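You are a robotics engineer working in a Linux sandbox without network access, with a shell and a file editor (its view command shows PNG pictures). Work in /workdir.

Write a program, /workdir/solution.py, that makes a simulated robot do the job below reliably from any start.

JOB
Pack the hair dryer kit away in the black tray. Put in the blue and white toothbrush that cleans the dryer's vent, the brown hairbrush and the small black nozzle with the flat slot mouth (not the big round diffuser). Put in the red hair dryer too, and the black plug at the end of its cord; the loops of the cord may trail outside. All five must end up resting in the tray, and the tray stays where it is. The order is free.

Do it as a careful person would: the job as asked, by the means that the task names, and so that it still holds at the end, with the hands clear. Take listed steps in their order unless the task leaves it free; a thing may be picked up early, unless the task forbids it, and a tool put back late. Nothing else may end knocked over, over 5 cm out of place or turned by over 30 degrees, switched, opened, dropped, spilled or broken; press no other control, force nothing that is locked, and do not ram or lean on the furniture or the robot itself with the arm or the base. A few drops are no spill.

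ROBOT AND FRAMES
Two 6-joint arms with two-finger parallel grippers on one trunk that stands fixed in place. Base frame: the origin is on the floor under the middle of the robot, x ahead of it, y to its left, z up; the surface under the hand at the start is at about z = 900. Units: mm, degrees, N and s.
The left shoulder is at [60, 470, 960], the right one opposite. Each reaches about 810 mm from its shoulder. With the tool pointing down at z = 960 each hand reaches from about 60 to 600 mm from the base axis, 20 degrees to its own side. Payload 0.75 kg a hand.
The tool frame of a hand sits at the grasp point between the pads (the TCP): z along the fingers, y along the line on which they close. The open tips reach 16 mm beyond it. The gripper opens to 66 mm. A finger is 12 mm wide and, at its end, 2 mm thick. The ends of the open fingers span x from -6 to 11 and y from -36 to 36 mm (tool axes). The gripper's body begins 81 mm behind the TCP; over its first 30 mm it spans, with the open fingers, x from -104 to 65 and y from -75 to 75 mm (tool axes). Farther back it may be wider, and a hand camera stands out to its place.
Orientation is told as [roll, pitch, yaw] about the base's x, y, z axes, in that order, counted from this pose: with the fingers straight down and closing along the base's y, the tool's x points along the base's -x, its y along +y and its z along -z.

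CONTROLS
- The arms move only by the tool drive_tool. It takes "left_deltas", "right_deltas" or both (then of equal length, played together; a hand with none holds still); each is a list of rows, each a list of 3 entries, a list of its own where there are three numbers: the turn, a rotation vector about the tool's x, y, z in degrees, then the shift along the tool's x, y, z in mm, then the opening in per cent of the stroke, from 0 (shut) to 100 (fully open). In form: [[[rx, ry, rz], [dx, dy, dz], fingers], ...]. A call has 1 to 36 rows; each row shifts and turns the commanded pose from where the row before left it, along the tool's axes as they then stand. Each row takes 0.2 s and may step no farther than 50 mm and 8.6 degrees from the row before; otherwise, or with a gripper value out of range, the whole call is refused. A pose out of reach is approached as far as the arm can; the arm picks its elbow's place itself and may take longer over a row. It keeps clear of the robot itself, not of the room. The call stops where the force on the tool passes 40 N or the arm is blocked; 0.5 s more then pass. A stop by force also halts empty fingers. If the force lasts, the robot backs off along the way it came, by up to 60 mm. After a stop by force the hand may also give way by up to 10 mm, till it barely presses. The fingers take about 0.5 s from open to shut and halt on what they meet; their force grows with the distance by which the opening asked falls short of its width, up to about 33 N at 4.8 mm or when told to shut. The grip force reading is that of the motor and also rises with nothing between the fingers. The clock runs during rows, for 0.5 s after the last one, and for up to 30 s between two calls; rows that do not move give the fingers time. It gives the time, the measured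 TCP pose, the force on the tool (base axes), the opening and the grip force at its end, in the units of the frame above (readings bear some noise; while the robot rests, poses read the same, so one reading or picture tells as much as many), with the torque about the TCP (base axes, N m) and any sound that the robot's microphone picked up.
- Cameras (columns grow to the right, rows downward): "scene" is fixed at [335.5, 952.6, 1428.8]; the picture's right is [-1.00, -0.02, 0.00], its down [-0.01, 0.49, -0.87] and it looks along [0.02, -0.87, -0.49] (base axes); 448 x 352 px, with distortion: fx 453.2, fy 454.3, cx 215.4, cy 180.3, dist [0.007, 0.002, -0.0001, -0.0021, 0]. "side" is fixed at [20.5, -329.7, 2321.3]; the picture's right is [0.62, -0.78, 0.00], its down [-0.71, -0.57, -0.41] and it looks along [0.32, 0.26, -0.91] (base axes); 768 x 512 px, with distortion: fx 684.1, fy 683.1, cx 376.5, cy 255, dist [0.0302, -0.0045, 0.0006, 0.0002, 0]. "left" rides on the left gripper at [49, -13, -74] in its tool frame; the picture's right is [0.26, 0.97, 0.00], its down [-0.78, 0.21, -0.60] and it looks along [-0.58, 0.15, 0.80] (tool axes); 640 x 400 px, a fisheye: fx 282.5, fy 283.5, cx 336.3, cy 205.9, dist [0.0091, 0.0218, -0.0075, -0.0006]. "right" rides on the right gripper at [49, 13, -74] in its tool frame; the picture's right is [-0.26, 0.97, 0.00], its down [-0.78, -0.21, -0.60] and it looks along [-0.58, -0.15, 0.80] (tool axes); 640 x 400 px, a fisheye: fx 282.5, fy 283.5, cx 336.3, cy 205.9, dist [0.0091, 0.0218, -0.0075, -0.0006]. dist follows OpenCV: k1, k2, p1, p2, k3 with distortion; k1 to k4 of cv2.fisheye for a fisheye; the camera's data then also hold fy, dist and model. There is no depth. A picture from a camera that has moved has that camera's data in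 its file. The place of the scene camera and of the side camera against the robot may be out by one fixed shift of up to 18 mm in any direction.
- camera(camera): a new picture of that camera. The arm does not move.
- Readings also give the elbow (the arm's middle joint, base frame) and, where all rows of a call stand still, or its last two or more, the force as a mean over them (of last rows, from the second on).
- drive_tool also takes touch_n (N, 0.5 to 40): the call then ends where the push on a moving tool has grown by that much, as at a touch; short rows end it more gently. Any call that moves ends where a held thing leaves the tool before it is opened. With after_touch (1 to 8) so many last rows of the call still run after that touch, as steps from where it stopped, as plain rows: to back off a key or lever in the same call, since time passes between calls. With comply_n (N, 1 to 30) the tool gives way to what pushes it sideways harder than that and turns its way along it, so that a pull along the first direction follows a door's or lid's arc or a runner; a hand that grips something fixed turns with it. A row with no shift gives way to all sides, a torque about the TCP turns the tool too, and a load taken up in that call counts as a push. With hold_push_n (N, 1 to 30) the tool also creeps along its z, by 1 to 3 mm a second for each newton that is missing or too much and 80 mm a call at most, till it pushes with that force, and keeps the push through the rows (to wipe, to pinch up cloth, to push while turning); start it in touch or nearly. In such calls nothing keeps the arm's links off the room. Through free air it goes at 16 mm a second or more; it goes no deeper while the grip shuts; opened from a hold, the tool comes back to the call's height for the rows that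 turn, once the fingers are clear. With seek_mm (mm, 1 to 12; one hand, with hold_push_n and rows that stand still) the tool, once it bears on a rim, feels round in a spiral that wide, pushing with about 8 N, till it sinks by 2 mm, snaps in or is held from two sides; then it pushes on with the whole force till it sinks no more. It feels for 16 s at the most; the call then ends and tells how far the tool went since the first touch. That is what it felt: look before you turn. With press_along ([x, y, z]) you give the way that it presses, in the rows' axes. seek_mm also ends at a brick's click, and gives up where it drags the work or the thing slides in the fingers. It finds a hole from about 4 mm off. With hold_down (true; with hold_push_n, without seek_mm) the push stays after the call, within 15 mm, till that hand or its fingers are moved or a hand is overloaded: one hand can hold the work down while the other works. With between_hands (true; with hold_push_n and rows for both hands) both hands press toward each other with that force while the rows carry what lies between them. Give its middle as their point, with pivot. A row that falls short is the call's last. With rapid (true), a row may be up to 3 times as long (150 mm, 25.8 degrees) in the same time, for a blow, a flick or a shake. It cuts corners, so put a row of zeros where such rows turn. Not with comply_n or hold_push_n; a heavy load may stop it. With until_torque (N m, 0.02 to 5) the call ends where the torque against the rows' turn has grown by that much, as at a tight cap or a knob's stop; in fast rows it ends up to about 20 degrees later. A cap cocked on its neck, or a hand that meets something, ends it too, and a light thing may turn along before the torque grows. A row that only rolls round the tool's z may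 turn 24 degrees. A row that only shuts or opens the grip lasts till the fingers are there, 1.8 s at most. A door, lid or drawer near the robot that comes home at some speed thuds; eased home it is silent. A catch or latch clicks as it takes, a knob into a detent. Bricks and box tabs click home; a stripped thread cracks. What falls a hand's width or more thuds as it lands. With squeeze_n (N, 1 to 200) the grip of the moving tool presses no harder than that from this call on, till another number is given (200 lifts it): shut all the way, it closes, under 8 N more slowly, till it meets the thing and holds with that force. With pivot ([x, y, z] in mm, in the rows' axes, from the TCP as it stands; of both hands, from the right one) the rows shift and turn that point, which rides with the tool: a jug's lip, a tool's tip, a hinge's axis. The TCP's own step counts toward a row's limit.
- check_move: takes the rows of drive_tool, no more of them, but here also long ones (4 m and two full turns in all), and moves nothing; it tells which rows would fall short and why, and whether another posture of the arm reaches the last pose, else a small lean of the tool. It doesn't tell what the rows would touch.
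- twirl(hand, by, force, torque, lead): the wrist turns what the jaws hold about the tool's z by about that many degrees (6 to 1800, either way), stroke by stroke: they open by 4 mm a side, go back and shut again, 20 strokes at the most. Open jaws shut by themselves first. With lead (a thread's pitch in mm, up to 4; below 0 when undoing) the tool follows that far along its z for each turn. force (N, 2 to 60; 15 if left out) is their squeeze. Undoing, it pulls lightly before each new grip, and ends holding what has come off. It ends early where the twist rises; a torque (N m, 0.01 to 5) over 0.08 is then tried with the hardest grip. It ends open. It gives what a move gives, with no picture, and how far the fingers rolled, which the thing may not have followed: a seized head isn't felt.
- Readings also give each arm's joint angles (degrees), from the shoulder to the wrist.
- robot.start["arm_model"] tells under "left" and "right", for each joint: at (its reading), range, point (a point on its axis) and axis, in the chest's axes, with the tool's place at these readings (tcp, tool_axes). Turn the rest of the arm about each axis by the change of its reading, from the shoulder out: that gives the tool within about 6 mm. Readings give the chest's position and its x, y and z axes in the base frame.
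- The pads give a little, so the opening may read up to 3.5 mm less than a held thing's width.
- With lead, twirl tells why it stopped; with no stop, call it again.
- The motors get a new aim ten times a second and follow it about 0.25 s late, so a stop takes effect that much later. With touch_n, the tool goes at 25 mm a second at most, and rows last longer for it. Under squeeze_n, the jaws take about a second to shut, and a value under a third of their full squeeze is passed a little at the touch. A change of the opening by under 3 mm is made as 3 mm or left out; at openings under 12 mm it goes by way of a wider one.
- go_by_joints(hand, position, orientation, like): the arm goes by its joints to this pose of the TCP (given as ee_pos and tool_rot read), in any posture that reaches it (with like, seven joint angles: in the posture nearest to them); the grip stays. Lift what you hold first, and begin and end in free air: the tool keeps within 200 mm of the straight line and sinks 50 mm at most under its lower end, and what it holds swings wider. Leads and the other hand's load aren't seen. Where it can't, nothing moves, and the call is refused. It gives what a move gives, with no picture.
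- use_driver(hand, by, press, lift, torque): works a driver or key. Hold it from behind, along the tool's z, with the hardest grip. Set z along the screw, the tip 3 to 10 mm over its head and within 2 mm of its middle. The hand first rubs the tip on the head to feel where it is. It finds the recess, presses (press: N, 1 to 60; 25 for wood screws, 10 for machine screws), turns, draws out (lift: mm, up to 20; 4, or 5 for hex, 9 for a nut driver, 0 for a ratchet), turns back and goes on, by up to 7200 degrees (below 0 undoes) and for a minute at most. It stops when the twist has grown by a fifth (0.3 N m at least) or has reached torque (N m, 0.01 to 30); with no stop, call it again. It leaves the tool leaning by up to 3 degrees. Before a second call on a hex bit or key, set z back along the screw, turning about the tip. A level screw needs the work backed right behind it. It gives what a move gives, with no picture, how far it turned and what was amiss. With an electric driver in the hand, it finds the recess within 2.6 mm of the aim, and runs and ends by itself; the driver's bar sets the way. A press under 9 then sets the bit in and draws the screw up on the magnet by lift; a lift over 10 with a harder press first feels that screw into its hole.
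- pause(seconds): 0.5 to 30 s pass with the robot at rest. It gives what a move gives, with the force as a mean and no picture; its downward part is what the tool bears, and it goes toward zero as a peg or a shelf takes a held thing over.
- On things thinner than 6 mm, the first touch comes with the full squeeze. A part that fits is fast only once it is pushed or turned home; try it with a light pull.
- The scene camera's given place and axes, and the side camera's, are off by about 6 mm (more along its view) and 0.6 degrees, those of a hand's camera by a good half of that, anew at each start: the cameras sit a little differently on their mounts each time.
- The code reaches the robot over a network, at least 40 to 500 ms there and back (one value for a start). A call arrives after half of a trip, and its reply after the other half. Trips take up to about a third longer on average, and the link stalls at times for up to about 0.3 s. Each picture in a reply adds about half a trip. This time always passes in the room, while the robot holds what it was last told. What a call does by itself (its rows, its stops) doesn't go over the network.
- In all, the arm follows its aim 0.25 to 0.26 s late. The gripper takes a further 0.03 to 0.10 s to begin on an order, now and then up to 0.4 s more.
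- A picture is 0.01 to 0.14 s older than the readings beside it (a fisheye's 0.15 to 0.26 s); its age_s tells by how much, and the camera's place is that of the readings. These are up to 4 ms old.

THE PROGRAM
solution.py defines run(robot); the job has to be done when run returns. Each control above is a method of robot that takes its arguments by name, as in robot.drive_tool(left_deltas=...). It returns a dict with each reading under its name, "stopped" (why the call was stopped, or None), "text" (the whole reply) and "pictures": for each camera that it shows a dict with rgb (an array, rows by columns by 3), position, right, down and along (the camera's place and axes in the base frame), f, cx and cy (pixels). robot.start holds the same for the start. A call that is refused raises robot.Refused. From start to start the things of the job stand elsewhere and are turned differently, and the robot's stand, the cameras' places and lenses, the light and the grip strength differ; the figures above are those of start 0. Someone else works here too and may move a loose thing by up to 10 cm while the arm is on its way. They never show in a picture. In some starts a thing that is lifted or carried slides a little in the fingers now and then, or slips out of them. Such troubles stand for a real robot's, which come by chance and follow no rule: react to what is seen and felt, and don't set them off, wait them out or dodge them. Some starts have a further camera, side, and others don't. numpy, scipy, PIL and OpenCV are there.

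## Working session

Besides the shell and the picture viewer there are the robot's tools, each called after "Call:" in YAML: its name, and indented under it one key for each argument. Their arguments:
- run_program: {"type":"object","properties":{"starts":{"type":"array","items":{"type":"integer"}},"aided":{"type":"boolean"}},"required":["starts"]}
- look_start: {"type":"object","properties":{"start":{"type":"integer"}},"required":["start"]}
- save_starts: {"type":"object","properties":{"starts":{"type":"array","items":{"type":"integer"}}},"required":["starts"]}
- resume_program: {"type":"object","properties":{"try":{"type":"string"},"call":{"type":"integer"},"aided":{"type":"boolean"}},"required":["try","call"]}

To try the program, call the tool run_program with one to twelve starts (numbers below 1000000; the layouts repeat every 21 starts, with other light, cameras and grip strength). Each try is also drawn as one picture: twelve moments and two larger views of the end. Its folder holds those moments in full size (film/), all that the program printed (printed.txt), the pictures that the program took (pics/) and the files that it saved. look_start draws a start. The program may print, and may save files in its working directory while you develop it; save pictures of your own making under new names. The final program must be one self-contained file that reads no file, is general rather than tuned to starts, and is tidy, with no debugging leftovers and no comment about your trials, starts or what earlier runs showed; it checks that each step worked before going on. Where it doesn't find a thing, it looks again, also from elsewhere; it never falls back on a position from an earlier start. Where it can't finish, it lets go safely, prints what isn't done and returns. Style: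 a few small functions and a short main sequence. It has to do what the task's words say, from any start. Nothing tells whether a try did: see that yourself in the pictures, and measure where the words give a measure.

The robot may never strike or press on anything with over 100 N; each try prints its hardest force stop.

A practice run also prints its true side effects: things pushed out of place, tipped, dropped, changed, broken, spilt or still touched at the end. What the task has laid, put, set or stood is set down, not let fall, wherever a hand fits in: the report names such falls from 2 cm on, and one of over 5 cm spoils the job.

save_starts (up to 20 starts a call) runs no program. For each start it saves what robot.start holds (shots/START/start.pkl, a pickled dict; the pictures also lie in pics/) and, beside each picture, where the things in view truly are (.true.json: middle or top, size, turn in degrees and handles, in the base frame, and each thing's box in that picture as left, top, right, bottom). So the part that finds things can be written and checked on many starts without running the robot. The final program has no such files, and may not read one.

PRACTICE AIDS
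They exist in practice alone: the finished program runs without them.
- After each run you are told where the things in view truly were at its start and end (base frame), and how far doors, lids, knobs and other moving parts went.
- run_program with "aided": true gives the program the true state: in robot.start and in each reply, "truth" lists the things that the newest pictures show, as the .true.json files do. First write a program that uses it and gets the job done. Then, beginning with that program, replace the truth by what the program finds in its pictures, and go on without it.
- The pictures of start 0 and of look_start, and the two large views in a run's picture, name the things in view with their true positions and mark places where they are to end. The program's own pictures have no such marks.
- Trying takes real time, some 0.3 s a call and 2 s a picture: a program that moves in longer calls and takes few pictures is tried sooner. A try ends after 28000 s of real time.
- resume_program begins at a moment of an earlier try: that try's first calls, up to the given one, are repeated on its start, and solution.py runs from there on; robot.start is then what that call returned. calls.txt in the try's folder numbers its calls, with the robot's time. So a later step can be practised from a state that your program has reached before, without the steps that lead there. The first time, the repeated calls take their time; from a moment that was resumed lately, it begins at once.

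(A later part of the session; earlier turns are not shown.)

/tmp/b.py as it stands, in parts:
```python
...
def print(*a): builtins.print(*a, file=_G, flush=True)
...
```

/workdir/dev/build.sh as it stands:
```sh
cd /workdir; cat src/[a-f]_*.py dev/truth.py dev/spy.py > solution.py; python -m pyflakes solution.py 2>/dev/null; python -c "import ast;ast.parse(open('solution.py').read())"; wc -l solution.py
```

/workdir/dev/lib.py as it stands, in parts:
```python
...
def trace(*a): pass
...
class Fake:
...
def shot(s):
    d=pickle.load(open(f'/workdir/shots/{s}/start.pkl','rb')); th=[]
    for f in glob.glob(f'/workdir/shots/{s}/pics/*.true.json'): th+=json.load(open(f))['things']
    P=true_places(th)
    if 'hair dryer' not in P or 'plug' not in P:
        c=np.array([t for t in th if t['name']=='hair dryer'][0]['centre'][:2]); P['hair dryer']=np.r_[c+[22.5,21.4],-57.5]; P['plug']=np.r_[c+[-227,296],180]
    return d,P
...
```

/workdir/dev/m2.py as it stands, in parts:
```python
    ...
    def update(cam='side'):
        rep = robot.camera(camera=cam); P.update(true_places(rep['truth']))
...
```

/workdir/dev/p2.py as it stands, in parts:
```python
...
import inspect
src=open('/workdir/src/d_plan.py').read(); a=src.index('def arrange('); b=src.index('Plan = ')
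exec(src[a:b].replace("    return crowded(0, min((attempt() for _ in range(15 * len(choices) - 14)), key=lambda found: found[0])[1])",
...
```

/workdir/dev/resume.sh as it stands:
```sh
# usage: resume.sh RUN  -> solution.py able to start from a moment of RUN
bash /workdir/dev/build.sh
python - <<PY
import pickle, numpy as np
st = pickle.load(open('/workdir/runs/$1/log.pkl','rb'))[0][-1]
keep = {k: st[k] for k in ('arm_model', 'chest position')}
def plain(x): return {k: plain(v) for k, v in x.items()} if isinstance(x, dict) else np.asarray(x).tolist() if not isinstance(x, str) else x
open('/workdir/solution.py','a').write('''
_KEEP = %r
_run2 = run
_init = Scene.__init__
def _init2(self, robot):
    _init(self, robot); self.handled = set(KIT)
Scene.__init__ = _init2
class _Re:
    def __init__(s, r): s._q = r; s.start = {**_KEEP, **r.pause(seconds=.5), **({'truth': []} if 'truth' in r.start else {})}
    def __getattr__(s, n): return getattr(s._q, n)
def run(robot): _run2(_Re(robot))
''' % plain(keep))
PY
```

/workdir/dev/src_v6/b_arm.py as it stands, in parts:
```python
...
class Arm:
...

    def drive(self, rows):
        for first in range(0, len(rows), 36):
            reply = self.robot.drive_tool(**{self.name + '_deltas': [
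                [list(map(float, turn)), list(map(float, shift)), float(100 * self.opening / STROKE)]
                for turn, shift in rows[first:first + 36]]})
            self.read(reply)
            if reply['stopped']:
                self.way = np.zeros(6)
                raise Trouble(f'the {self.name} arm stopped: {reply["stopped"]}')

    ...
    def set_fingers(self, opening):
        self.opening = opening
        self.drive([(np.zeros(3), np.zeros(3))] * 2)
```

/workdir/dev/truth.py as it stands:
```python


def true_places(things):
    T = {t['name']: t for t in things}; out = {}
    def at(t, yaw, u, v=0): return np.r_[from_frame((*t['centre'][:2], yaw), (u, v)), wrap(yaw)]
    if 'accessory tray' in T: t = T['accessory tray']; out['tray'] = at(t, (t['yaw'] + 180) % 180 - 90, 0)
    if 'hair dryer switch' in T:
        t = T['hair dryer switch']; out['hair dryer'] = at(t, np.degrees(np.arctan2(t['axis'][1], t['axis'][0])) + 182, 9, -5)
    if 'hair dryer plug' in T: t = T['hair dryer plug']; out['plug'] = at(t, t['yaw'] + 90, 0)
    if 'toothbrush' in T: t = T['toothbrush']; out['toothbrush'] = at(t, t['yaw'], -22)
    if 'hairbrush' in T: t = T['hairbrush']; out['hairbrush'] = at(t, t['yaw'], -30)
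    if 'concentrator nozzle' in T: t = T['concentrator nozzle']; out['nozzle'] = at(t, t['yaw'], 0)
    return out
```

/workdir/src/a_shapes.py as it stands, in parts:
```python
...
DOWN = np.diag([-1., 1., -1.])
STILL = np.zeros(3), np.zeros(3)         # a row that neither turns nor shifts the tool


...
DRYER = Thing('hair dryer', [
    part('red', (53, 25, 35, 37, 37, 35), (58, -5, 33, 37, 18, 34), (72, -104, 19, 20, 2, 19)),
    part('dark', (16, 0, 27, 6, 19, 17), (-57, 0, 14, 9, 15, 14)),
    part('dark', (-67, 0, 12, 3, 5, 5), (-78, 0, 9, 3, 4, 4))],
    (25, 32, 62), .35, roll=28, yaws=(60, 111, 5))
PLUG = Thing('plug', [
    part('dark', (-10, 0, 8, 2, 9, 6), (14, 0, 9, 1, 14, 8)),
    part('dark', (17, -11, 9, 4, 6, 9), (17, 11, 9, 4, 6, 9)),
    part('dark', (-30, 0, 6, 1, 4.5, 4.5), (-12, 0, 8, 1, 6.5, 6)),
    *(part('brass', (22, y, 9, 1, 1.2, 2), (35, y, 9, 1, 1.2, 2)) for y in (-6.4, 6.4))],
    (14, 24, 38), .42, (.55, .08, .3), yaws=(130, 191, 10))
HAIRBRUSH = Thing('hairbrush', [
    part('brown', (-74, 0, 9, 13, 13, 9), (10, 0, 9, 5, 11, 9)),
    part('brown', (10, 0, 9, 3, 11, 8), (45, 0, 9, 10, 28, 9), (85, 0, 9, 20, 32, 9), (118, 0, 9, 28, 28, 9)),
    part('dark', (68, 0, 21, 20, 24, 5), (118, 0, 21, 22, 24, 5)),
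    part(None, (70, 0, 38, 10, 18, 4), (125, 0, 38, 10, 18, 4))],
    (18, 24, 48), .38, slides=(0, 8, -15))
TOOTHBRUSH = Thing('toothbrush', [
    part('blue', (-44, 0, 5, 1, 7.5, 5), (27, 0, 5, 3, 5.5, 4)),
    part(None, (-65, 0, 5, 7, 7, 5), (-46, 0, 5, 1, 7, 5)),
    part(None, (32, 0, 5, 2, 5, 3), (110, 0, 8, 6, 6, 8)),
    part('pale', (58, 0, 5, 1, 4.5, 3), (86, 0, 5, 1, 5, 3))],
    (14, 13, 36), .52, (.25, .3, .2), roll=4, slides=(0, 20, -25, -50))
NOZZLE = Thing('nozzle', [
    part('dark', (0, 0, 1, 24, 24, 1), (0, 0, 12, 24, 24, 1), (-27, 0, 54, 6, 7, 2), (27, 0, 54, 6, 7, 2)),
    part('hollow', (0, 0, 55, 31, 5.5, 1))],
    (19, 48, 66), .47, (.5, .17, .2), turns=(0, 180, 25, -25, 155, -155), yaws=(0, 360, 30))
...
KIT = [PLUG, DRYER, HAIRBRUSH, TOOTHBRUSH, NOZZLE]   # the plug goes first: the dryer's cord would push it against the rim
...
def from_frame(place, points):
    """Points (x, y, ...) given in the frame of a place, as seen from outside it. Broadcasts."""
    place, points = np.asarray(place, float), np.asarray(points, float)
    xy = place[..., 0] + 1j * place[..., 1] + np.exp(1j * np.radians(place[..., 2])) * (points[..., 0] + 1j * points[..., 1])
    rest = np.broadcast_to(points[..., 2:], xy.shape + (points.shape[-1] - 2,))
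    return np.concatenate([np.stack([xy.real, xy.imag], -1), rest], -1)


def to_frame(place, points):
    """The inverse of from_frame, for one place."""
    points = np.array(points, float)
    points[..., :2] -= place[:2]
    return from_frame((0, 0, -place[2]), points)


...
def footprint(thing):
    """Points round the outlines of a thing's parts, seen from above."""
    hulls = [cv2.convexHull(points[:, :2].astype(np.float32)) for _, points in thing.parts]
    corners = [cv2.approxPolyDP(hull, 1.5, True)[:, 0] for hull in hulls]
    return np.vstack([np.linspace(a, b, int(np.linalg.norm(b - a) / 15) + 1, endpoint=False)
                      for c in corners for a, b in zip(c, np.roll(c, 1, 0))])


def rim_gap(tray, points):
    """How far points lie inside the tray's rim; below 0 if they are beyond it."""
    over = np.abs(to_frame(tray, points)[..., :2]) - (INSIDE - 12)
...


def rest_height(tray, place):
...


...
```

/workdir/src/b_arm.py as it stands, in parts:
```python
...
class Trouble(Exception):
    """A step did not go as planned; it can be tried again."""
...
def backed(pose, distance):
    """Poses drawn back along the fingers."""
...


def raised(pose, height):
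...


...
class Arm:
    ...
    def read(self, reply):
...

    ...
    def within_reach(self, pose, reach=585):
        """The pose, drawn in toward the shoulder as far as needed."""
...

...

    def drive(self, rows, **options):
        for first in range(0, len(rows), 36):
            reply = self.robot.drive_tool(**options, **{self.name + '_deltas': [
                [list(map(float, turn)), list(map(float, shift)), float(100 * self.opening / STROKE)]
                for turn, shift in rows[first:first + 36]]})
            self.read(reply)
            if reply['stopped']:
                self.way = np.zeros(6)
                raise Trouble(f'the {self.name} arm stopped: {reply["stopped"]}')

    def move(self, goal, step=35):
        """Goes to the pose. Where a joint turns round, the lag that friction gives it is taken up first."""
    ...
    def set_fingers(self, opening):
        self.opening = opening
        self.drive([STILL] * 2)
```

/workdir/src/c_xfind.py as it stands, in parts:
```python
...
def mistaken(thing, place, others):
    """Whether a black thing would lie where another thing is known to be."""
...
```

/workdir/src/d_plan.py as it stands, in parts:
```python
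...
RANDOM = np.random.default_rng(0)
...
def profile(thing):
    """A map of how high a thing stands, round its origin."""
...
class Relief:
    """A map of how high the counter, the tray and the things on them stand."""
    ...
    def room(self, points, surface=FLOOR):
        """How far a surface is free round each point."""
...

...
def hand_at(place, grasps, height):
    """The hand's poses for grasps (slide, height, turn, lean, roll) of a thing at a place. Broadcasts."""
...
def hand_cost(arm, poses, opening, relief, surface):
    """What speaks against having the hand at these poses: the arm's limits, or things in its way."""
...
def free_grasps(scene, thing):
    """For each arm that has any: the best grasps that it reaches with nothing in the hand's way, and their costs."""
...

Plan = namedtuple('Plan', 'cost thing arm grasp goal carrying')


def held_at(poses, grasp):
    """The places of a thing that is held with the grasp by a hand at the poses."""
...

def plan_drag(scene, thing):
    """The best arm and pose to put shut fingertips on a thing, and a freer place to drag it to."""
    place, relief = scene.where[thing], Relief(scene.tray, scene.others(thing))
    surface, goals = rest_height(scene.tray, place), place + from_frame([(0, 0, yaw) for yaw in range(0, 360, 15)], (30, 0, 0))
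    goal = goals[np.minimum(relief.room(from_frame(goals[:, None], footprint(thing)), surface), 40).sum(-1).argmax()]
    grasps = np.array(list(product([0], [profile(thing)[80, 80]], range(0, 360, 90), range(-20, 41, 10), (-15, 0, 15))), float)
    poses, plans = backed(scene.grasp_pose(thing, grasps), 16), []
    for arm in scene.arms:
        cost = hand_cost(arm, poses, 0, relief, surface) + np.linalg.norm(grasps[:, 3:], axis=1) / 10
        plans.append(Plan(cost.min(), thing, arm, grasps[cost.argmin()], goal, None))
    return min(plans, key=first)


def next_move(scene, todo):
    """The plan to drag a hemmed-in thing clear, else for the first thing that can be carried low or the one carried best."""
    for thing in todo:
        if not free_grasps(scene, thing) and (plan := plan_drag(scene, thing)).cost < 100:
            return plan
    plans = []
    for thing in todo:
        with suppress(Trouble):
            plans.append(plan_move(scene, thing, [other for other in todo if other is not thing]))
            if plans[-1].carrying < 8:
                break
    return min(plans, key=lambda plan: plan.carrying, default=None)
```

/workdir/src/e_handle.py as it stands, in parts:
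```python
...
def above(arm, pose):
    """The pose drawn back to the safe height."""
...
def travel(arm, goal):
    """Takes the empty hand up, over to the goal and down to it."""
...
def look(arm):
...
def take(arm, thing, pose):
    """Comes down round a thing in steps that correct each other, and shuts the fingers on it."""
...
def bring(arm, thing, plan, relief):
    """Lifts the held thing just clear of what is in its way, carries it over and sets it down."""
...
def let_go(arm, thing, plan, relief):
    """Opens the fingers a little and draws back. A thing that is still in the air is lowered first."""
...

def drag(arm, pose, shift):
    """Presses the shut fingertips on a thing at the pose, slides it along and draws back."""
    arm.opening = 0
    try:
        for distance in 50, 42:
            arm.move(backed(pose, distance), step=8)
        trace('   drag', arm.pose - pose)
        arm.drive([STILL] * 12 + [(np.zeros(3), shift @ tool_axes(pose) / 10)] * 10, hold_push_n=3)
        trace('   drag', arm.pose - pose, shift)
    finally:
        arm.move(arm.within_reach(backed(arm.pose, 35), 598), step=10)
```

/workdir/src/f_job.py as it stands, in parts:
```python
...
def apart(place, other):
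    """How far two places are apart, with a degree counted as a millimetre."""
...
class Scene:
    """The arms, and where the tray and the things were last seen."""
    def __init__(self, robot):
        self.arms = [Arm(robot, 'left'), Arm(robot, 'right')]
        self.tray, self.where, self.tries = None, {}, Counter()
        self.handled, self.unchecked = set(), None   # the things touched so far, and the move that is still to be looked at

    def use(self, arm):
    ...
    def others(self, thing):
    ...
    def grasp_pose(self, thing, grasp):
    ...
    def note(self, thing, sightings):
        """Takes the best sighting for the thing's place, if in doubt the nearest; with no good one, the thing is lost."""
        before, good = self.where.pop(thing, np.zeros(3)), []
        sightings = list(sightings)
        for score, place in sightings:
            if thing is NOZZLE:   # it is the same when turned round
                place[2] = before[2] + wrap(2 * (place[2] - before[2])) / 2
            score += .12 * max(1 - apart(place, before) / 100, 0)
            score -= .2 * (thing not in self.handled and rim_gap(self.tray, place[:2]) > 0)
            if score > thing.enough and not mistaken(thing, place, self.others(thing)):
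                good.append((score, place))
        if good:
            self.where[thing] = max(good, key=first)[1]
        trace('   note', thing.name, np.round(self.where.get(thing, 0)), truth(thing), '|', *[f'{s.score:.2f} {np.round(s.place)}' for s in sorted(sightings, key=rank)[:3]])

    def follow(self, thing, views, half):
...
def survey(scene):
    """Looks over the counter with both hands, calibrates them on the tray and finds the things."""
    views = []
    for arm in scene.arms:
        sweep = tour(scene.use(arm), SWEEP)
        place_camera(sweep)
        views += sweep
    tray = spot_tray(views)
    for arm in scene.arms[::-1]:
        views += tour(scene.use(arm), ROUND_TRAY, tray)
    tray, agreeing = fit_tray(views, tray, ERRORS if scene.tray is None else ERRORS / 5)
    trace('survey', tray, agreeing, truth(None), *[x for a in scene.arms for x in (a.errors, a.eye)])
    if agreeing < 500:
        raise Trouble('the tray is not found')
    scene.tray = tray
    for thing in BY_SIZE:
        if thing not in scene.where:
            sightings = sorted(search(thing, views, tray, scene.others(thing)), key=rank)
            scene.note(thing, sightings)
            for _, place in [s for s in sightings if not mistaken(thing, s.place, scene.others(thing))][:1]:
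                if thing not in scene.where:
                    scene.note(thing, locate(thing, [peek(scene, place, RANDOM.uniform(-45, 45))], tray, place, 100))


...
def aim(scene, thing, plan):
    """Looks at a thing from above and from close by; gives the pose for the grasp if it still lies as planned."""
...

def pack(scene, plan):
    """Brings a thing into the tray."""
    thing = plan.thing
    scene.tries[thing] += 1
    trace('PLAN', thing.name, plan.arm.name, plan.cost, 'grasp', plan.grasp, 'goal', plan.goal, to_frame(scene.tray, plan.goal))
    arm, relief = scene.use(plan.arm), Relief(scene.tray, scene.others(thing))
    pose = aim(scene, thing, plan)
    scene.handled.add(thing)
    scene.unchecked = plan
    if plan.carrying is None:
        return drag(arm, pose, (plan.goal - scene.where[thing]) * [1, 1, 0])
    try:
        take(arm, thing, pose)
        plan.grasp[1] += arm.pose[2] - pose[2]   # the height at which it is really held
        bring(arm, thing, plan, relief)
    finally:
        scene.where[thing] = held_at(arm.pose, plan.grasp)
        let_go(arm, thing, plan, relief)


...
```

```bash
cd /workdir; python - <<'EOF'
import re
def sub(f,a,b):
    s=open('src/'+f).read(); assert s.count(a)==1,(f,a,s.count(a)); open('src/'+f,'w').write(s.replace(a,b))
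s=open('src/d_plan.py').read()
i,j=s.index('def plan_drag'),s.index('def next_move')
s=s[:i]+'''def plan_push(scene, thing):
    """For a thing with no room for a finger at one side: where to set the shut fingertips down there, to push it clear."""
    place, outline, relief = scene.where[thing], footprint(thing), Relief(scene.tray, scene.others(thing))
    surface, pushes = rest_height(scene.tray, place), []
    side = min(-1, 1, key=lambda side: relief.room(from_frame(place, outline + (0, 20 * side)), surface).clip(0, 30).sum())
    ways = np.array(list(product(range(-100, 101, 10), range(2 * side, 46 * side, 2 * side), (0, 180), (0, 15, 30), range(-24, 25, 12))))
    slide, aside = ways[:, :2].T
    middle, under = profile(thing)[80, 80 + slide // 2], profile(thing)[80 + aside // 2, 80 + slide // 2]
    grasps = np.c_[slide, under + 3, ways[:, 2:]]
    poses = backed(hand_at(from_frame(place, np.c_[0 * aside, aside, 0 * aside + place[2]]), grasps, surface), 16)
    cost = 4 * under + 100 * (middle < under + 2) + np.abs(ways * (.03, .2, 0, .1, .1)).sum(1)
    cost += RANDOM.uniform(0, 4 * scene.tries[thing], len(cost))
    for arm in scene.arms:
        total = cost + hand_cost(arm, poses, 0, relief, surface)
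        pushes.append(Push(total.min(), thing, arm, grasps[total.argmin()], aside[total.argmin()]))
    return min(pushes, key=first)


'''+s[j:]
s=s.replace("Plan = namedtuple('Plan', 'cost thing arm grasp goal carrying')\n","Plan = namedtuple('Plan', 'cost thing arm grasp goal carrying')\nPush = namedtuple('Push', 'cost thing arm grasp aside')\n")
s=s.replace("plan := plan_drag(","plan := plan_push(").replace("The plan to drag a","The plan to push a")
open('src/d_plan.py','w').write(s)
s=open('src/e_handle.py').read()
s=s[:s.index('def drag')]+'''def push(arm, pose, shift):
    """Sets the shut fingertips down at the pose, sweeps them along and lifts them."""
    arm.opening = 0
    try:
        for height, allowed in (45, 25), (30, 12), (18, 8), (10, 8), (4, 12), (0, 12):
            miss = arm.move(raised(pose, height), step=8)
            trace('   push', height, arm.pose - raised(pose, height))
            if miss > allowed:
                raise Trouble('the fingertips met something')
        arm.move(raised(pose + np.r_[shift, 0, 0, 0, 0], max(arm.pose[2] - pose[2], 0)), step=4)
        trace('   push', arm.pose - pose, shift)
    finally:
        arm.move(arm.within_reach(raised(arm.pose, 40), 598), step=10)
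'''
open('src/e_handle.py','w').write(s)
sub('b_arm.py','''    def drive(self, rows, **options):
        for first in range(0, len(rows), 36):
            reply = self.robot.drive_tool(**options, **{''','''    def drive(self, rows):
        for first in range(0, len(rows), 36):
            reply = self.robot.drive_tool(**{''')
sub('b_arm.py','''        self.drive([STILL] * 2)''','''        self.drive([(np.zeros(3), np.zeros(3))] * 2)''')
sub('a_shapes.py','''STILL = np.zeros(3), np.zeros(3)         # a row that neither turns nor shifts the tool
''','')
s=open('src/f_job.py').read()
i,j=s.index('def aim'),s.index('def run')
s=s[:i]+'''def aim(scene, plan):
    """Looks at a thing from above and from close by; gives the pose for the grasp if it still lies as planned."""
    thing, arm, planned = plan.thing, scene.use(plan.arm), scene.where[plan.thing]
    scene.tries[thing] += 1
    trace('PLAN', thing.name, plan.arm.name, plan.cost, 'grasp', plan.grasp, *(('goal', plan.goal, to_frame(scene.tray, plan.goal)) if isinstance(plan, Plan) else ('aside', plan.aside)))
    for close in False, True:
        pose = scene.grasp_pose(thing, plan.grasp)
        arm.move(arm.within_reach(backed(pose, 65), 595), step=20) if close else travel(arm, above(arm, pose))
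        scene.follow(thing, [look(arm)], 100)
        if thing not in scene.where or apart(scene.where[thing], planned) > 22:
            raise Trouble(f'the {thing.name} is not where it was')
    scene.handled.add(thing)
    scene.unchecked = plan
    return scene.grasp_pose(thing, plan.grasp)


def pack(scene, plan):
    """Brings a thing into the tray."""
    thing, arm, pose = plan.thing, plan.arm, aim(scene, plan)
    relief = Relief(scene.tray, scene.others(thing))
    try:
        take(arm, thing, pose)
        plan.grasp[1] += arm.pose[2] - pose[2]   # the height at which it is really held
        bring(arm, thing, plan, relief)
    finally:
        scene.where[thing] = held_at(arm.pose, plan.grasp)
        let_go(arm, thing, plan, relief)


def free(scene, plan):
    """Pushes a thing away from what it lies against."""
    pose = backed(aim(scene, plan), 16)
    across = from_frame((0, 0, scene.where[plan.thing][2]), (0, 1))
    pose[:2] += across * plan.aside
    push(plan.arm, pose, -across * (plan.aside + 20 * np.sign(plan.aside)))


'''+s[j:]
s=s.replace("                pack(scene, plan)\n","                (pack if isinstance(plan, Plan) else free)(scene, plan)\n")
open('src/f_job.py','w').write(s)
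sub('f_job.py','''        before, good = self.where.pop(thing, np.zeros(3)), []
''','''        before = self.last[thing] = self.where.pop(thing, self.last.get(thing, np.zeros(3)))
        good = []
''')
sub('f_job.py','''        self.tray, self.where, self.tries = None, {}, Counter()''','''        self.tray, self.where, self.last, self.tries = None, {}, {}, Counter()''')
sub('f_job.py','''            for _, place in [s for s in sightings if not mistaken(thing, s.place, scene.others(thing))][:1]:
                if thing not in scene.where:
''','''            for place in [scene.last[thing]] + [place for _, place in sightings if not mistaken(thing, place, scene.others(thing))][:1]:
                if thing not in scene.where and place.any():
''')
EOF
cat > dev/p3.py <<'EOF'
from lib import *
d,P=shot(20); sc=Scene(Fake(d)); tray=sc.tray=np.array([447,125.,1.6])
for th,pl in [(TOOTHBRUSH,(512,y,178)) for y in (285,280,277,274,271,269)]+[(HAIRBRUSH,(450,y,1)) for y in (296,290)]+[(HAIRBRUSH,(450,285,8)),(PLUG,(400,-24,180)),(PLUG,(400,-30,180)),(PLUG,(400,-38,180)),(PLUG,(400,-8,180)),(PLUG,(400,0,180)),(NOZZLE,(400,294,0)),(NOZZLE,(400,300,0)),(DRYER,(400,-30,180))]:
    sc.where={th:np.array(pl,float)}; t0=time.time(); g=free_grasps(sc,th); p=plan_push(sc,th)
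    print(th.name,pl,'gap',rim_gap(tray,from_frame(pl,footprint(th))).max().round(),{a.name:(v[0][0],v[1][0].round()) for a,v in g.items()},'push',p.arm.name,p.cost.round(1),p.grasp,p.aside,round(time.time()-t0,1))
EOF
cd dev; python p3.py
```

```text
toothbrush (512, 285, 178) gap -22.0 {} push left 3.4 [ 40.   3. 180.   0.   0.] 6 0.2
toothbrush (512, 280, 178) gap -17.0 {} push left 4.6 [ 40.   3. 180.   0. -12.] 6 0.2
toothbrush (512, 277, 178) gap -14.0 {} push left 5.8 [ 40.   3. 180.   0. -24.] 6 0.2
toothbrush (512, 274, 178) gap -11.0 {} push left 8.8 [ 40.   3. 180.   0. -24.] 6 0.2
toothbrush (512, 271, 178) gap -8.0 {} push left 10.3 [ 90.   3. 180.   0. -24.] 6 0.2
toothbrush (512, 269, 178) gap -6.0 {} push left 16.8 [ 40.   3. 180.   0. -24.] 6 0.1
hairbrush (450, 296, 1) gap -13.0 {'left': (array([  0. ,  21.6, 180. ,   0. ,   8. ]), np.float64(8.0))} push left 2.7 [ 10.   3. 180.   0.   0.] -12 0.2
hairbrush (450, 290, 1) gap -7.0 {'left': (array([  0. ,  19.8, 180. ,   0. ,   4. ]), np.float64(13.0))} push left 3.7 [ 10.   3. 180.   0.   0.] -12 0.1
hairbrush (450, 285, 8) gap -12.0 {} push left 5.8 [  0.   3. 180.   0.  24.] -12 0.1
plug (400, -24, 180) gap -5.0 {} push right 8.5 [-30.   3.   0.   0. -24.] -6 0.2
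plug (400, -30, 180) gap -11.0 {} push right 5.2 [-20.   3.   0.   0. -24.] -6 0.1
plug (400, -38, 180) gap -19.0 {'right': (array([  0. ,  18.2,   0. ,   0. , -12. ]), np.float64(20.0))} push right 4.2 [-20.   3.   0.   0. -24.] -6 0.1
plug (400, -8, 180) gap 11.0 {'left': (array([  0. ,  20.3, 180. ,  35. ,   8. ]), np.float64(24.0)), 'right': (array([  0. ,  18.6, 180. ,  10. ,   8. ]), np.float64(16.0))} push left 52.1 [20.  13.8  0.   0.  12. ] -14 0.1
plug (400, 0, 180) gap 19.0 {} push right 7.8 [  0.   3.   0.   0. -12.] 28 0.1
nozzle (400, 294, 0) gap -21.0 {'left': (array([  0. ,  21.3, -25. , -10. ,  -4. ]), np.float64(16.0))} push left 2.5 [-30.   3.   0.   0.   0.] -8 0.2
nozzle (400, 300, 0) gap -27.0 {'left': (array([  0. ,  22.9, -25. ,   0. ,  -8. ]), np.float64(10.0))} push left 2.5 [-30.   3.   0.   0.   0.] -8 0.1
hair dryer (400, -30, 180) gap 75.0 {'right': (array([  0. ,  32.9,   0. ,   5. , -28. ]), np.float64(12.0))} push right 8.1 [-80.   3. 180.  15.  24.] -4 0.2
```

```bash
cd /workdir; python - <<'EOF'
def sub(f,a,b):
    s=open('src/'+f).read(); assert s.count(a)==1,(f,a,s.count(a)); open('src/'+f,'w').write(s.replace(a,b))
s=open('src/d_plan.py').read()
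i,j=s.index('    ways = np.array(list(product(range(-100'),s.index("    for arm in scene.arms:\n        total = cost + hand_cost(arm, poses, 0")
s=s[:i]+'''    ways = np.array(list(product(thing.slides, range(2 * side, 46 * side, 2 * side), (0, 180), (0, 15, 30), range(-24, 25, 12))))
    slide, aside = ways[:, :2].T
    under = cv2.blur(profile(thing), (3, 5))[80 + aside // 2, 80 + slide // 2]
    grasps = np.c_[slide, under + 3, ways[:, 2:]]
    poses = backed(hand_at(from_frame(place, np.c_[0 * aside, aside, 0 * aside + place[2]]), grasps, surface), 16)
    cost = 4 * under + np.abs(ways * (.03, .2, 0, .1, .1)).sum(1) + RANDOM.uniform(0, 2 * scene.tries[thing], len(ways))
'''+s[j:]
open('src/d_plan.py','w').write(s)
sub('a_shapes.py','slides=(0, 20, -25, -50)','slides=(0, 20, 40, -25, -50)')
EOF
cd dev; python p3.py | sed 's/{.*}/{}/'; cat >> resume.sh <<'EOF'
[ -n "$2" ] && cat >> /workdir/solution.py <<PY
_insp = inspect
def inspect(scene):
    _insp(scene)
    if sum(scene.tries.values()) >= $2: scene.tries.update({t: 9 for t in KIT})
_surv = survey
def survey(scene):
    scene.last[PLUG] = np.array([325., 15, -160]); _surv(scene)
PY
EOF
bash resume.sh 016_start167 2
```

```text
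toothbrush (512, 285, 178) gap -22.0 {} push left 5.4 [ 40.   3. 180.   0. -12.] 10 0.2
toothbrush (512, 280, 178) gap -17.0 {} push left 8.4 [ 40.   3. 180.   0. -12.] 10 0.1
toothbrush (512, 277, 178) gap -14.0 {} push left 9.6 [ 40.   3. 180.   0. -24.] 10 0.1
toothbrush (512, 274, 178) gap -11.0 {} push left 17.6 [ 40.   3. 180.   0. -24.] 10 0.1
toothbrush (512, 271, 178) gap -8.0 {} push left 21.8 [ 40.    4.4 180.    0.  -12. ] 8 0.1
toothbrush (512, 269, 178) gap -6.0 {} push left 26.8 [ 40.    6.1 180.    0.    0. ] 6 0.1
hairbrush (450, 296, 1) gap -13.0 {} push left 4.2 [0. 3. 0. 0. 0.] -16 0.1
hairbrush (450, 290, 1) gap -7.0 {} push left 6.6 [  0.   3.   0.   0. -24.] -16 0.1
hairbrush (450, 285, 8) gap -12.0 {} push left 9.6 [  0.   3. 180.   0.  24.] -16 0.1
plug (400, -24, 180) gap -5.0 {} push right 56.5 [  0.   13.2   0.    0.  -12. ] -8 0.1
plug (400, -30, 180) gap -11.0 {} push right 24.3 [  0.   5.   0.   0. -12.] -14 0.1
plug (400, -38, 180) gap -19.0 {} push right 9.6 [  0.   3.   0.   0. -24.] -16 0.1
plug (400, -8, 180) gap 11.0 {} push left 26.4 [ 0.  5.  0.  0. 12.] -14 0.1
plug (400, 0, 180) gap 19.0 {} push right 7.8 [  0.   3.   0.   0. -12.] 28 0.1
nozzle (400, 294, 0) gap -21.0 {} push left 12.0 [  0.   3.   0.   0. -24.] -28 0.1
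nozzle (400, 300, 0) gap -27.0 {} push left 9.0 [  0.   3.   0.   0. -24.] -28 0.1
hair dryer (400, -30, 180) gap 75.0 {} push right 87.1 [  0.   20.3   0.    0.  -24. ] -18 0.1
1084 solution.py
```

Call:
resume_program:
  try: "016_start167"
  call: 386
  aided: true

```text
start 167: the program ran to its end; ended at 1024 s after 144 calls; force stops 0; side effects: none; picture: runs/019_start167/film.png
truly, at the start (base frame, mm): toothbrush middle [540.0, 321.0, 908.0], turned 161.0 degrees; accessory tray middle [448.0, 129.0, 910.0], turned -91.0 degrees; hairbrush middle [464.0, 475.0, 920.0], turned -39.0 degrees; concentrator nozzle middle [294.0, 344.0, 928.0], turned -60.0 degrees; hair dryer plug middle [376.0, -40.0, 909.0], turned 92.0 degrees; hair dryer middle [600.0, -336.0, 921.0], turned 130.0 degrees; hair dryer cord middle [441.0, -216.0, 905.0]
truly, at the end (base frame, mm): toothbrush middle [311.0, 135.0, 912.0], turned -99.0 degrees; accessory tray middle [445.0, 121.0, 910.0], turned -89.0 degrees; hairbrush middle [485.0, 197.0, 924.0], turned -8.0 degrees; concentrator nozzle middle [294.0, 344.0, 928.0], turned -60.0 degrees; hair dryer plug middle [321.0, 14.0, 913.0], turned 106.0 degrees; hair dryer middle [450.0, 71.0, 930.0], turned -111.0 degrees; outlet switch middle [646.0, 695.0, 1017.0], turned to -12.0 degrees (shut -12.0, open 12.0); hair dryer cord middle [376.0, -156.0, 910.0]; fan wheel middle [428.0, 133.0, 943.0], turned to 1.9 degrees (shut 0.0, open 360.0)
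truly, parts that move: hair dryer switch slides from 0 (shut) to 22 (open) mm: 0 at the start, 0 to 0 on the way, 0 at the end; fan wheel turns from 0 (shut) to 360 (open) degrees: 2 at the start, 1.9 to 2 on the way, 1.9 at the end; outlet switch turns from -12 (shut) to 12 (open) degrees: -12 at the start, -12 to -12 on the way, -12 at the end
Not done: not seen in the tray: nozzle.
```

```bash
cd /workdir/runs; d=$(ls -d *start167 | tail -1); grep -v "look" $d/trace.txt | cut -c1-150; cat $d/printed.txt | tail
```

```text
survey [445.3 124.9   1.6] 2363 TRUE [447. 121.   1.] [-0.3  0.4 -0.  -0.8  1.4 -0.4  0.1  0.  -0.2] [ 46.7 -11.8 -74.9] [ 1.3  0.4 -0.4 -1.6 -1.2  0.
   note hair dryer [423.  78.  62.] TRUE [421.  79.  61.] | 0.70 [423.  78.  62.] 0.41 [ 509.  171. -116.] 0.17 [413. 252. 154.]
   note hairbrush [450. 205.  -8.] TRUE [456. 201.  -8.] | 0.66 [450. 205.  -8.] 0.39 [418. 211. 170.] 0.29 [387. 248. -80.]
   note toothbrush [ 511.  276. -178.] TRUE [ 506.  271. -180.] | 0.81 [ 511.  276. -178.] 0.79 [511. 276. 178.] 0.79 [511. 276. 178.]
   note nozzle [290. 348. -60.] TRUE [294. 344. -60.] | 0.96 [290. 348. -60.] 0.96 [290. 348. -60.] 0.96 [290. 348. -60.]
   note plug [ 322.   12. -162.] TRUE [ 322.   13. -164.] | 0.56 [ 322.   12. -162.] 0.30 [ 379. -134. -124.] 0.30 [ 379. -134. -124.]
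PLAN toothbrush left 17.6 grasp [ 40.   3. 180.   0. -24.] aside 10
   note toothbrush [ 511.  276. -180.] TRUE [ 506.  271. -180.] | 0.98 [ 511.  276. -180.] 0.96 [ 511.  276. -180.] 0.64 [523. 276.   0.]
   note toothbrush [ 511.  276. -180.] TRUE [ 506.  271. -180.] | 1.00 [ 511.  276. -180.] 1.00 [ 511.  276. -180.] 0.67 [498. 276.   0.]
   push 45 [ 1.4  0.4 -0.  -0.   0.4  0.1]
   push 30 [-1.3  0.2 -0.1 -0.4  0.1  0.4]
   push 18 [ 0.1 -0.5 -0.1  0.1 -0.3 -0.3]
   push 10 [ 0.4  1.   0.6 -0.1 -0.1  0.1]
   push 4 [ 0.6  0.3 -0.2  0.1 -0.1 -0.1]
   push 0 [ 0.1 -0.4 -0.3  0.2 -0.2 -0.1]
   push [-1.4 28.1 -0.6 -0.   0.1 -0.1] [-0. 30.]
   tray [445.2 124.6   1.5] 841 TRUE [447. 121.   1.]
   note hair dryer [423.  78.  62.] TRUE [421.  79.  61.] | 0.61 [423.  78.  62.] 0.61 [422.  78.  62.] 0.31 [385. 154. -26.]
   note hairbrush [447. 205.  -6.] TRUE [456. 201.  -8.] | 0.63 [447. 205.  -6.] 0.63 [448. 205.  -6.] 0.54 [356. 249.  -4.]
   note toothbrush [512. 294. 168.] TRUE [508. 291. 168.] | 0.89 [512. 294. 168.] 0.65 [524. 292. -12.] 0.35 [445. 217.   4.]
   note plug [ 325.   15. -164.] TRUE [ 322.   13. -164.] | 0.60 [ 325.   15. -164.] 0.59 [ 324.   17. -160.] 0.32 [ 425.   48. -122.]
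PLAN toothbrush left 5.7 grasp [ 20.   14.5 180.   -5.    0. ] goal [314.2 161.2 261.5] [-130.    40.   261.5]
   note toothbrush [512. 294. 168.] TRUE [508. 291. 168.] | 0.95 [512. 294. 168.] 0.94 [511. 294. 168.] 0.66 [525. 291. -12.]
   note toothbrush [512. 294. 168.] TRUE [508. 291. 168.] | 1.00 [512. 294. 168.] 1.00 [512. 294. 168.] 0.73 [526. 291. -12.]
   take 32 [  -0.3   -1.9    1.1 -360.4    0.1   -0.1]
   take 18 [   0.3    0.7    2.8 -359.8    0.2   -0. ]
   take 7 [  -0.1    1.    -0.6 -359.8    0.1   -0. ]
   take 0 [   0.1    0.2   -0.3 -359.9   -0.4    0.1]
   width 11.2
   height 40.9 2
   bring [492.3 296.  928.6] [-1.5  0.6 -3.2 -0.  -0.5  0.1] 11.2
   bring [492.3 296.  954.5] [ 1.5 -0.6  0.5  0.2  0.2 -0. ] 11.2
   probe toothbrush tilt 6 z 950.0 lift 41.4 rest 908.6
   bring [464.1 272.7 954.5] [ 1.5  4.8 -0.1 -0.1  0.3  0.3] 11.2
   bring [436.7 249.5 954.5] [-1.2 -0.9  0.5  0.  -0.2  0.1] 10.8
   bring [410.3 226.6 954.5] [ 0.9 -0.2  0.3 -0.   0.2 -0.1] 10.8
   bring [384.7 204.2 954.5] [-0.3 -0.5  0.1  0.   0.1 -0.2] 10.8
   bring [359.8 182.4 954.5] [ 1.  -1.   0.8  0.1  0.1  0.1] 10.8
   bring [335.4 161.5 954.5] [-0.5  1.8 -0.2 -0.2  0.3  0. ] 10.8
   bring [311.3 141.4 954.5] [-0.5 -1.  -0.1 -0.2  0.1 -0.1] 10.8
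   probe toothbrush tilt 6 z 947.0 lift 40.8 rest 906.2
   bring [311.3 141.4 938.6] [  -1.     0.2    2.2 -359.9   -0.2   -0.2] 10.8
   bring [311.3 141.4 928.6] [   0.3   -0.5    0.1 -359.9    0.1    0.1] 10.8
   bring [311.3 141.4 922.6] [   0.8    0.3   -0.1 -360.    -0.1   -0.2] 10.8
   bring [311.3 141.4 918.6] [   0.4    0.9    0.8 -360.1   -0.1   -0.2] 10.8
   tray [443.4 125.2   1.5] 868 TRUE [445. 121.   1.]
   note hair dryer [420.  79.  60.] TRUE [420.  79.  60.] | 0.55 [420.  79.  60.] 0.55 [420.  79.  60.] 0.32 [ 499.  169. -122.]
   note hairbrush [447. 205.  -6.] TRUE [455. 201.  -8.] | 0.70 [447. 205.  -6.] 0.70 [447. 205.  -6.] 0.39 [417. 211. 170.]
   note toothbrush [313. 163. -99.] TRUE [314. 157. -99.] | 1.09 [313. 163. -99.] 1.09 [314. 167. -98.] 0.63 [312. 149.  82.]
   note plug [ 325.   17. -162.] TRUE [ 321.   14. -164.] | 0.54 [ 325.   17. -162.] 0.54 [ 325.   17. -162.] 0.31 [273.   2.  14.]
Not done: not seen in the tray: nozzle.
```

```bash
cd /workdir/dev; bash build.sh; export OMP_NUM_THREADS=1; time python p1.py | grep -v "plug\|nozzle.*h3[0-9] \|tray" | cut -c1-120
```

```text
1084 solution.py
   hair d r c  17 [ -40 -100   75] room 0 g [ 0  0 30  8] str 567 569 h36 t4
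   hair d l c   7 [-30 -20  85] room 26 g [  0   0   0 -20] str 556 511 h32 t2
   hairbr l c  27 [120  30 280] room 10 g [ 0  0 35  4] str 213 562 h40v t1
   toothb l c   9 [-90  90  10] room 12 g [-25   0   0   0] str 500 435 h38 t1
   nozzle l c   0 [-110  -50  330] room 31 g [  0 180   0   0] str 394 530 h36v t1
   hair d r c  17 [-30 -40  60] room 16 g [ 0  0 30  4] str 560 567 h36 t3
   hairbr l c  12 [ 20  90 350] room 10 g [  0 180   0   0] str 432 560 h36v t1
   toothb l c   1 [-130  -10  100] room 22 g [0 0 5 0] str 524 540 h40v t1
   hair d r c  14 [ 30 -30  75] room 18 g [ 0  0 35 -4] str 559 564 h36 t4
   toothb l c   5 [ 0 90  0] room 21 g [-25   0   5   0] str 522 543 h38 t4
   hairbr l c   9 [-70 -20 120] room 16 g [  8 180  10  -4] str 469 567 h36v t0
   hair d r c  14 [ 30 -30  75] room 18 g [ 0  0 35 -4] str 558 564 h36 t3
   toothb l c   5 [ 0 90  0] room 21 g [-25   0   5   0] str 552 543 h38 t4
   hairbr l c   9 [-70 -20 120] room 16 g [  8 180  10  -4] str 389 567 h36 t0
   hair d r c  28 [-40 -80  61] room 0 g [ 0  0 40 12] str 573 573 h36 t4
   hair d r c  41 [-40 -40  61] room 16 g [  0   0  40 -16] str 550 577 h32 t2
   hairbr l c  16 [ 30  80 341] room 8 g [-15   0  20  -4] str 536 567 h36 t1
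   toothb l c   3 [-130   30  281] room 22 g [  0 180  -5   0] str 556 544 h38v t1
   hair d r c  26 [-30 -40  60] room 16 g [ 0  0 40 16] str 563 573 h36 t3
   hairbr l c  13 [  0  90 350] room 10 g [ 0  0  5 -4] str 468 564 h36 t1
   toothb l c  14 [-120  -10   50] room 6 g [ 0  0 10  0] str 558 565 h40v t1
   hair d r c  31 [-40 -80  60] room 0 g [ 0  0 40 20] str 572 576 h36 t3
   hair d l c  13 [-30 -40  60] room 16 g [  0   0   0 -20] str 563 543 h32 t2
   hairbr l c  12 [ 20  90 350] room 10 g [0 0 5 0] str 456 560 h36 t1
   toothb l c   0 [-130  -10  100] room 22 g [0 0 5 0] str 536 532 h40 t1
   hair d r c  14 [ 30 -30  75] room 18 g [ 0  0 35 -4] str 559 564 h36 t3
   hairbr l c   5 [-70 -20 120] room 16 g [  0 180  15   0] str 510 555 h36v t1
   toothb l c   4 [ 0 90  0] room 20 g [-25   0   5   0] str 528 543 h38 t1
   nozzle l c   9 [-120  -50  330] room 24 g [  0 180 -15   0] str 329 559 h45v t1
   hair d r c  31 [-40 -80  60] room 0 g [ 0  0 40 20] str 572 575 h36 t4
   hair d l c  13 [-30 -40  60] room 16 g [  0   0   0 -20] str 563 543 h32 t2
   hairbr l c  14 [ 20  90 350] room 10 g [ 8  0 10  4] str 562 556 h36 t1
   toothb l c   4 [-130  -10  100] room 22 g [0 0 5 0] str 533 532 h40v t1
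   hair d r c  25 [-30 -40  60] room 16 g [ 0  0 40 16] str 564 573 h36 t3
   hairbr l c  13 [  0  90 350] room 10 g [ 0  0  5 -4] str 512 564 h36 t1
   toothb l c  18 [-140  -20  100] room 11 g [ 20 180  30   0] str 566 451 h40v t1
   hair d r c  23 [-10 -70  60] room 0 g [ 0  0 40 16] str 564 569 h36 t3
   hair d l c  16 [  0 -30  75] room 18 g [  0   0 -10 -28] str 576 557 h32 t2
   hairbr l c  13 [-130  -20   70] room 8 g [  0 180   0   0] str 362 562 h36v t1
   toothb l c  14 [ 90  90 170] room 12 g [  0 180  30   0] str 553 559 h38 t1
   nozzle l c  25 [-80 -50 300] room 20 g [ 0  0 15  0] str 545 564 h62v t2
   hair d r c  27 [-30 -40  61] room 16 g [ 0  0 40 24] str 562 571 h36 t3
   hairbr l c  35 [140  30 271] room 4 g [ 0  0 25  4] str 301 585 h36v t2
   toothb l c   1 [-80  80   1] room 21 g [ 0  0 10  0] str 566 418 h38v t1
   nozzle l c   0 [-110  -20  241] room 30 g [  0 180   0   0] str 452 492 h36v t1
   hair d r c  31 [-40 -80  60] room 0 g [ 0  0 40 20] str 572 576 h36 t3
   hair d l c  13 [-10 -30  60] room 26 g [  0   0   0 -20] str 563 551 h32 t2
   hairbr l c  25 [ 20  90 350] room 10 g [ 8  0 10 -8] str 509 545 h36 t1
   toothb l c   1 [-110  -20  110] room 22 g [  0 180   0   0] str 553 538 h40 t1
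   hair d r c  25 [-30 -40  60] room 16 g [ 0  0 40 16] str 564 574 h36 t3
   hairbr l c  13 [  0  90 350] room 10 g [ 0  0  5 -4] str 528 564 h36 t1
   toothb l c   4 [-130   40  260] room 16 g [  0 180   5   0] str 560 528 h40 t1
   hair d r c  14 [ 30 -30  75] room 18 g [ 0  0 35 -4] str 559 564 h36 t3
   hairbr l c  10 [-90  40 300] room 8 g [0 0 0 0] str 471 549 h36v t1
   toothb l c   4 [ 0 90  0] room 21 g [-25   0   5   0] str 491 543 h38 t1
   hair d r c  31 [-40 -80  60] room 0 g [ 0  0 40 20] str 572 575 h36 t3
   hair d l c  14 [  0 -40  60] room 16 g [  0   0   0 -20] str 563 564 h32 t2
   hairbr l c  13 [ 20  90 350] room 10 g [ 0  0 10 -4] str 438 541 h36 t1
   toothb l c   5 [-130  -10  100] room 22 g [-25   0  10   0] str 570 565 h40v t1
   hair d r c  14 [ 30 -30  75] room 18 g [ 0  0 35 -4] str 558 564 h36 t3
   hairbr l c   9 [-70 -20 120] room 16 g [  0 180  15   0] str 508 555 h44v t1
   toothb l c   7 [ 0 90  0] room 20 g [-50 180  10   0] str 559 561 h38 t1
   nozzle l c  11 [-120  -50   60] room 16 g [  0 180  15   4] str 407 568 h45v t1
   hair d r c  25 [-30 -40  60] room 16 g [ 0  0 40 16] str 564 574 h36 t3
   hairbr l c  13 [ 20  90 350] room 10 g [ 0  0 15  0] str 449 553 h36v t1
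   toothb l c  12 [-140  -10  100] room 12 g [  0 180  25   0] str 572 474 h40v t1
   hair d r c  23 [-30 -40  60] room 16 g [ 0  0 40  8] str 560 573 h36 t3
   hairbr l c  12 [ 20  90 350] room 10 g [  0 180   0   0] str 395 535 h36 t1
   toothb l c   5 [-140   30  280] room 18 g [  0 180  20   0] str 557 506 h40v t1
   hair d r c  14 [ 30 -30  75] room 18 g [ 0  0 35 -4] str 559 564 h36 t3
   hairbr l c   5 [-70 -20 120] room 16 g [  0 180  15   0] str 429 555 h36v t1
   toothb l c   6 [ 0 90  0] room 20 g [-50 180  10   0] str 556 561 h38 t1
   nozzle l c  10 [-120  -60  330] room 20 g [  0 -25  15  -4] str 422 560 h44v t1
   hair d r c  22 [-10 -40  59] room 16 g [ 0  0 40  8] str 559 570 h36 t3
   hairbr l c  13 [ 20  90 349] room 10 g [ 0  0  0 -4] str 438 516 h36 t1
   toothb l c   1 [-130  -10   99] room 22 g [  0 180   0   0] str 558 475 h38v t1

real	2m24.915s
user	4m15.103s
sys	0m2.078s
```

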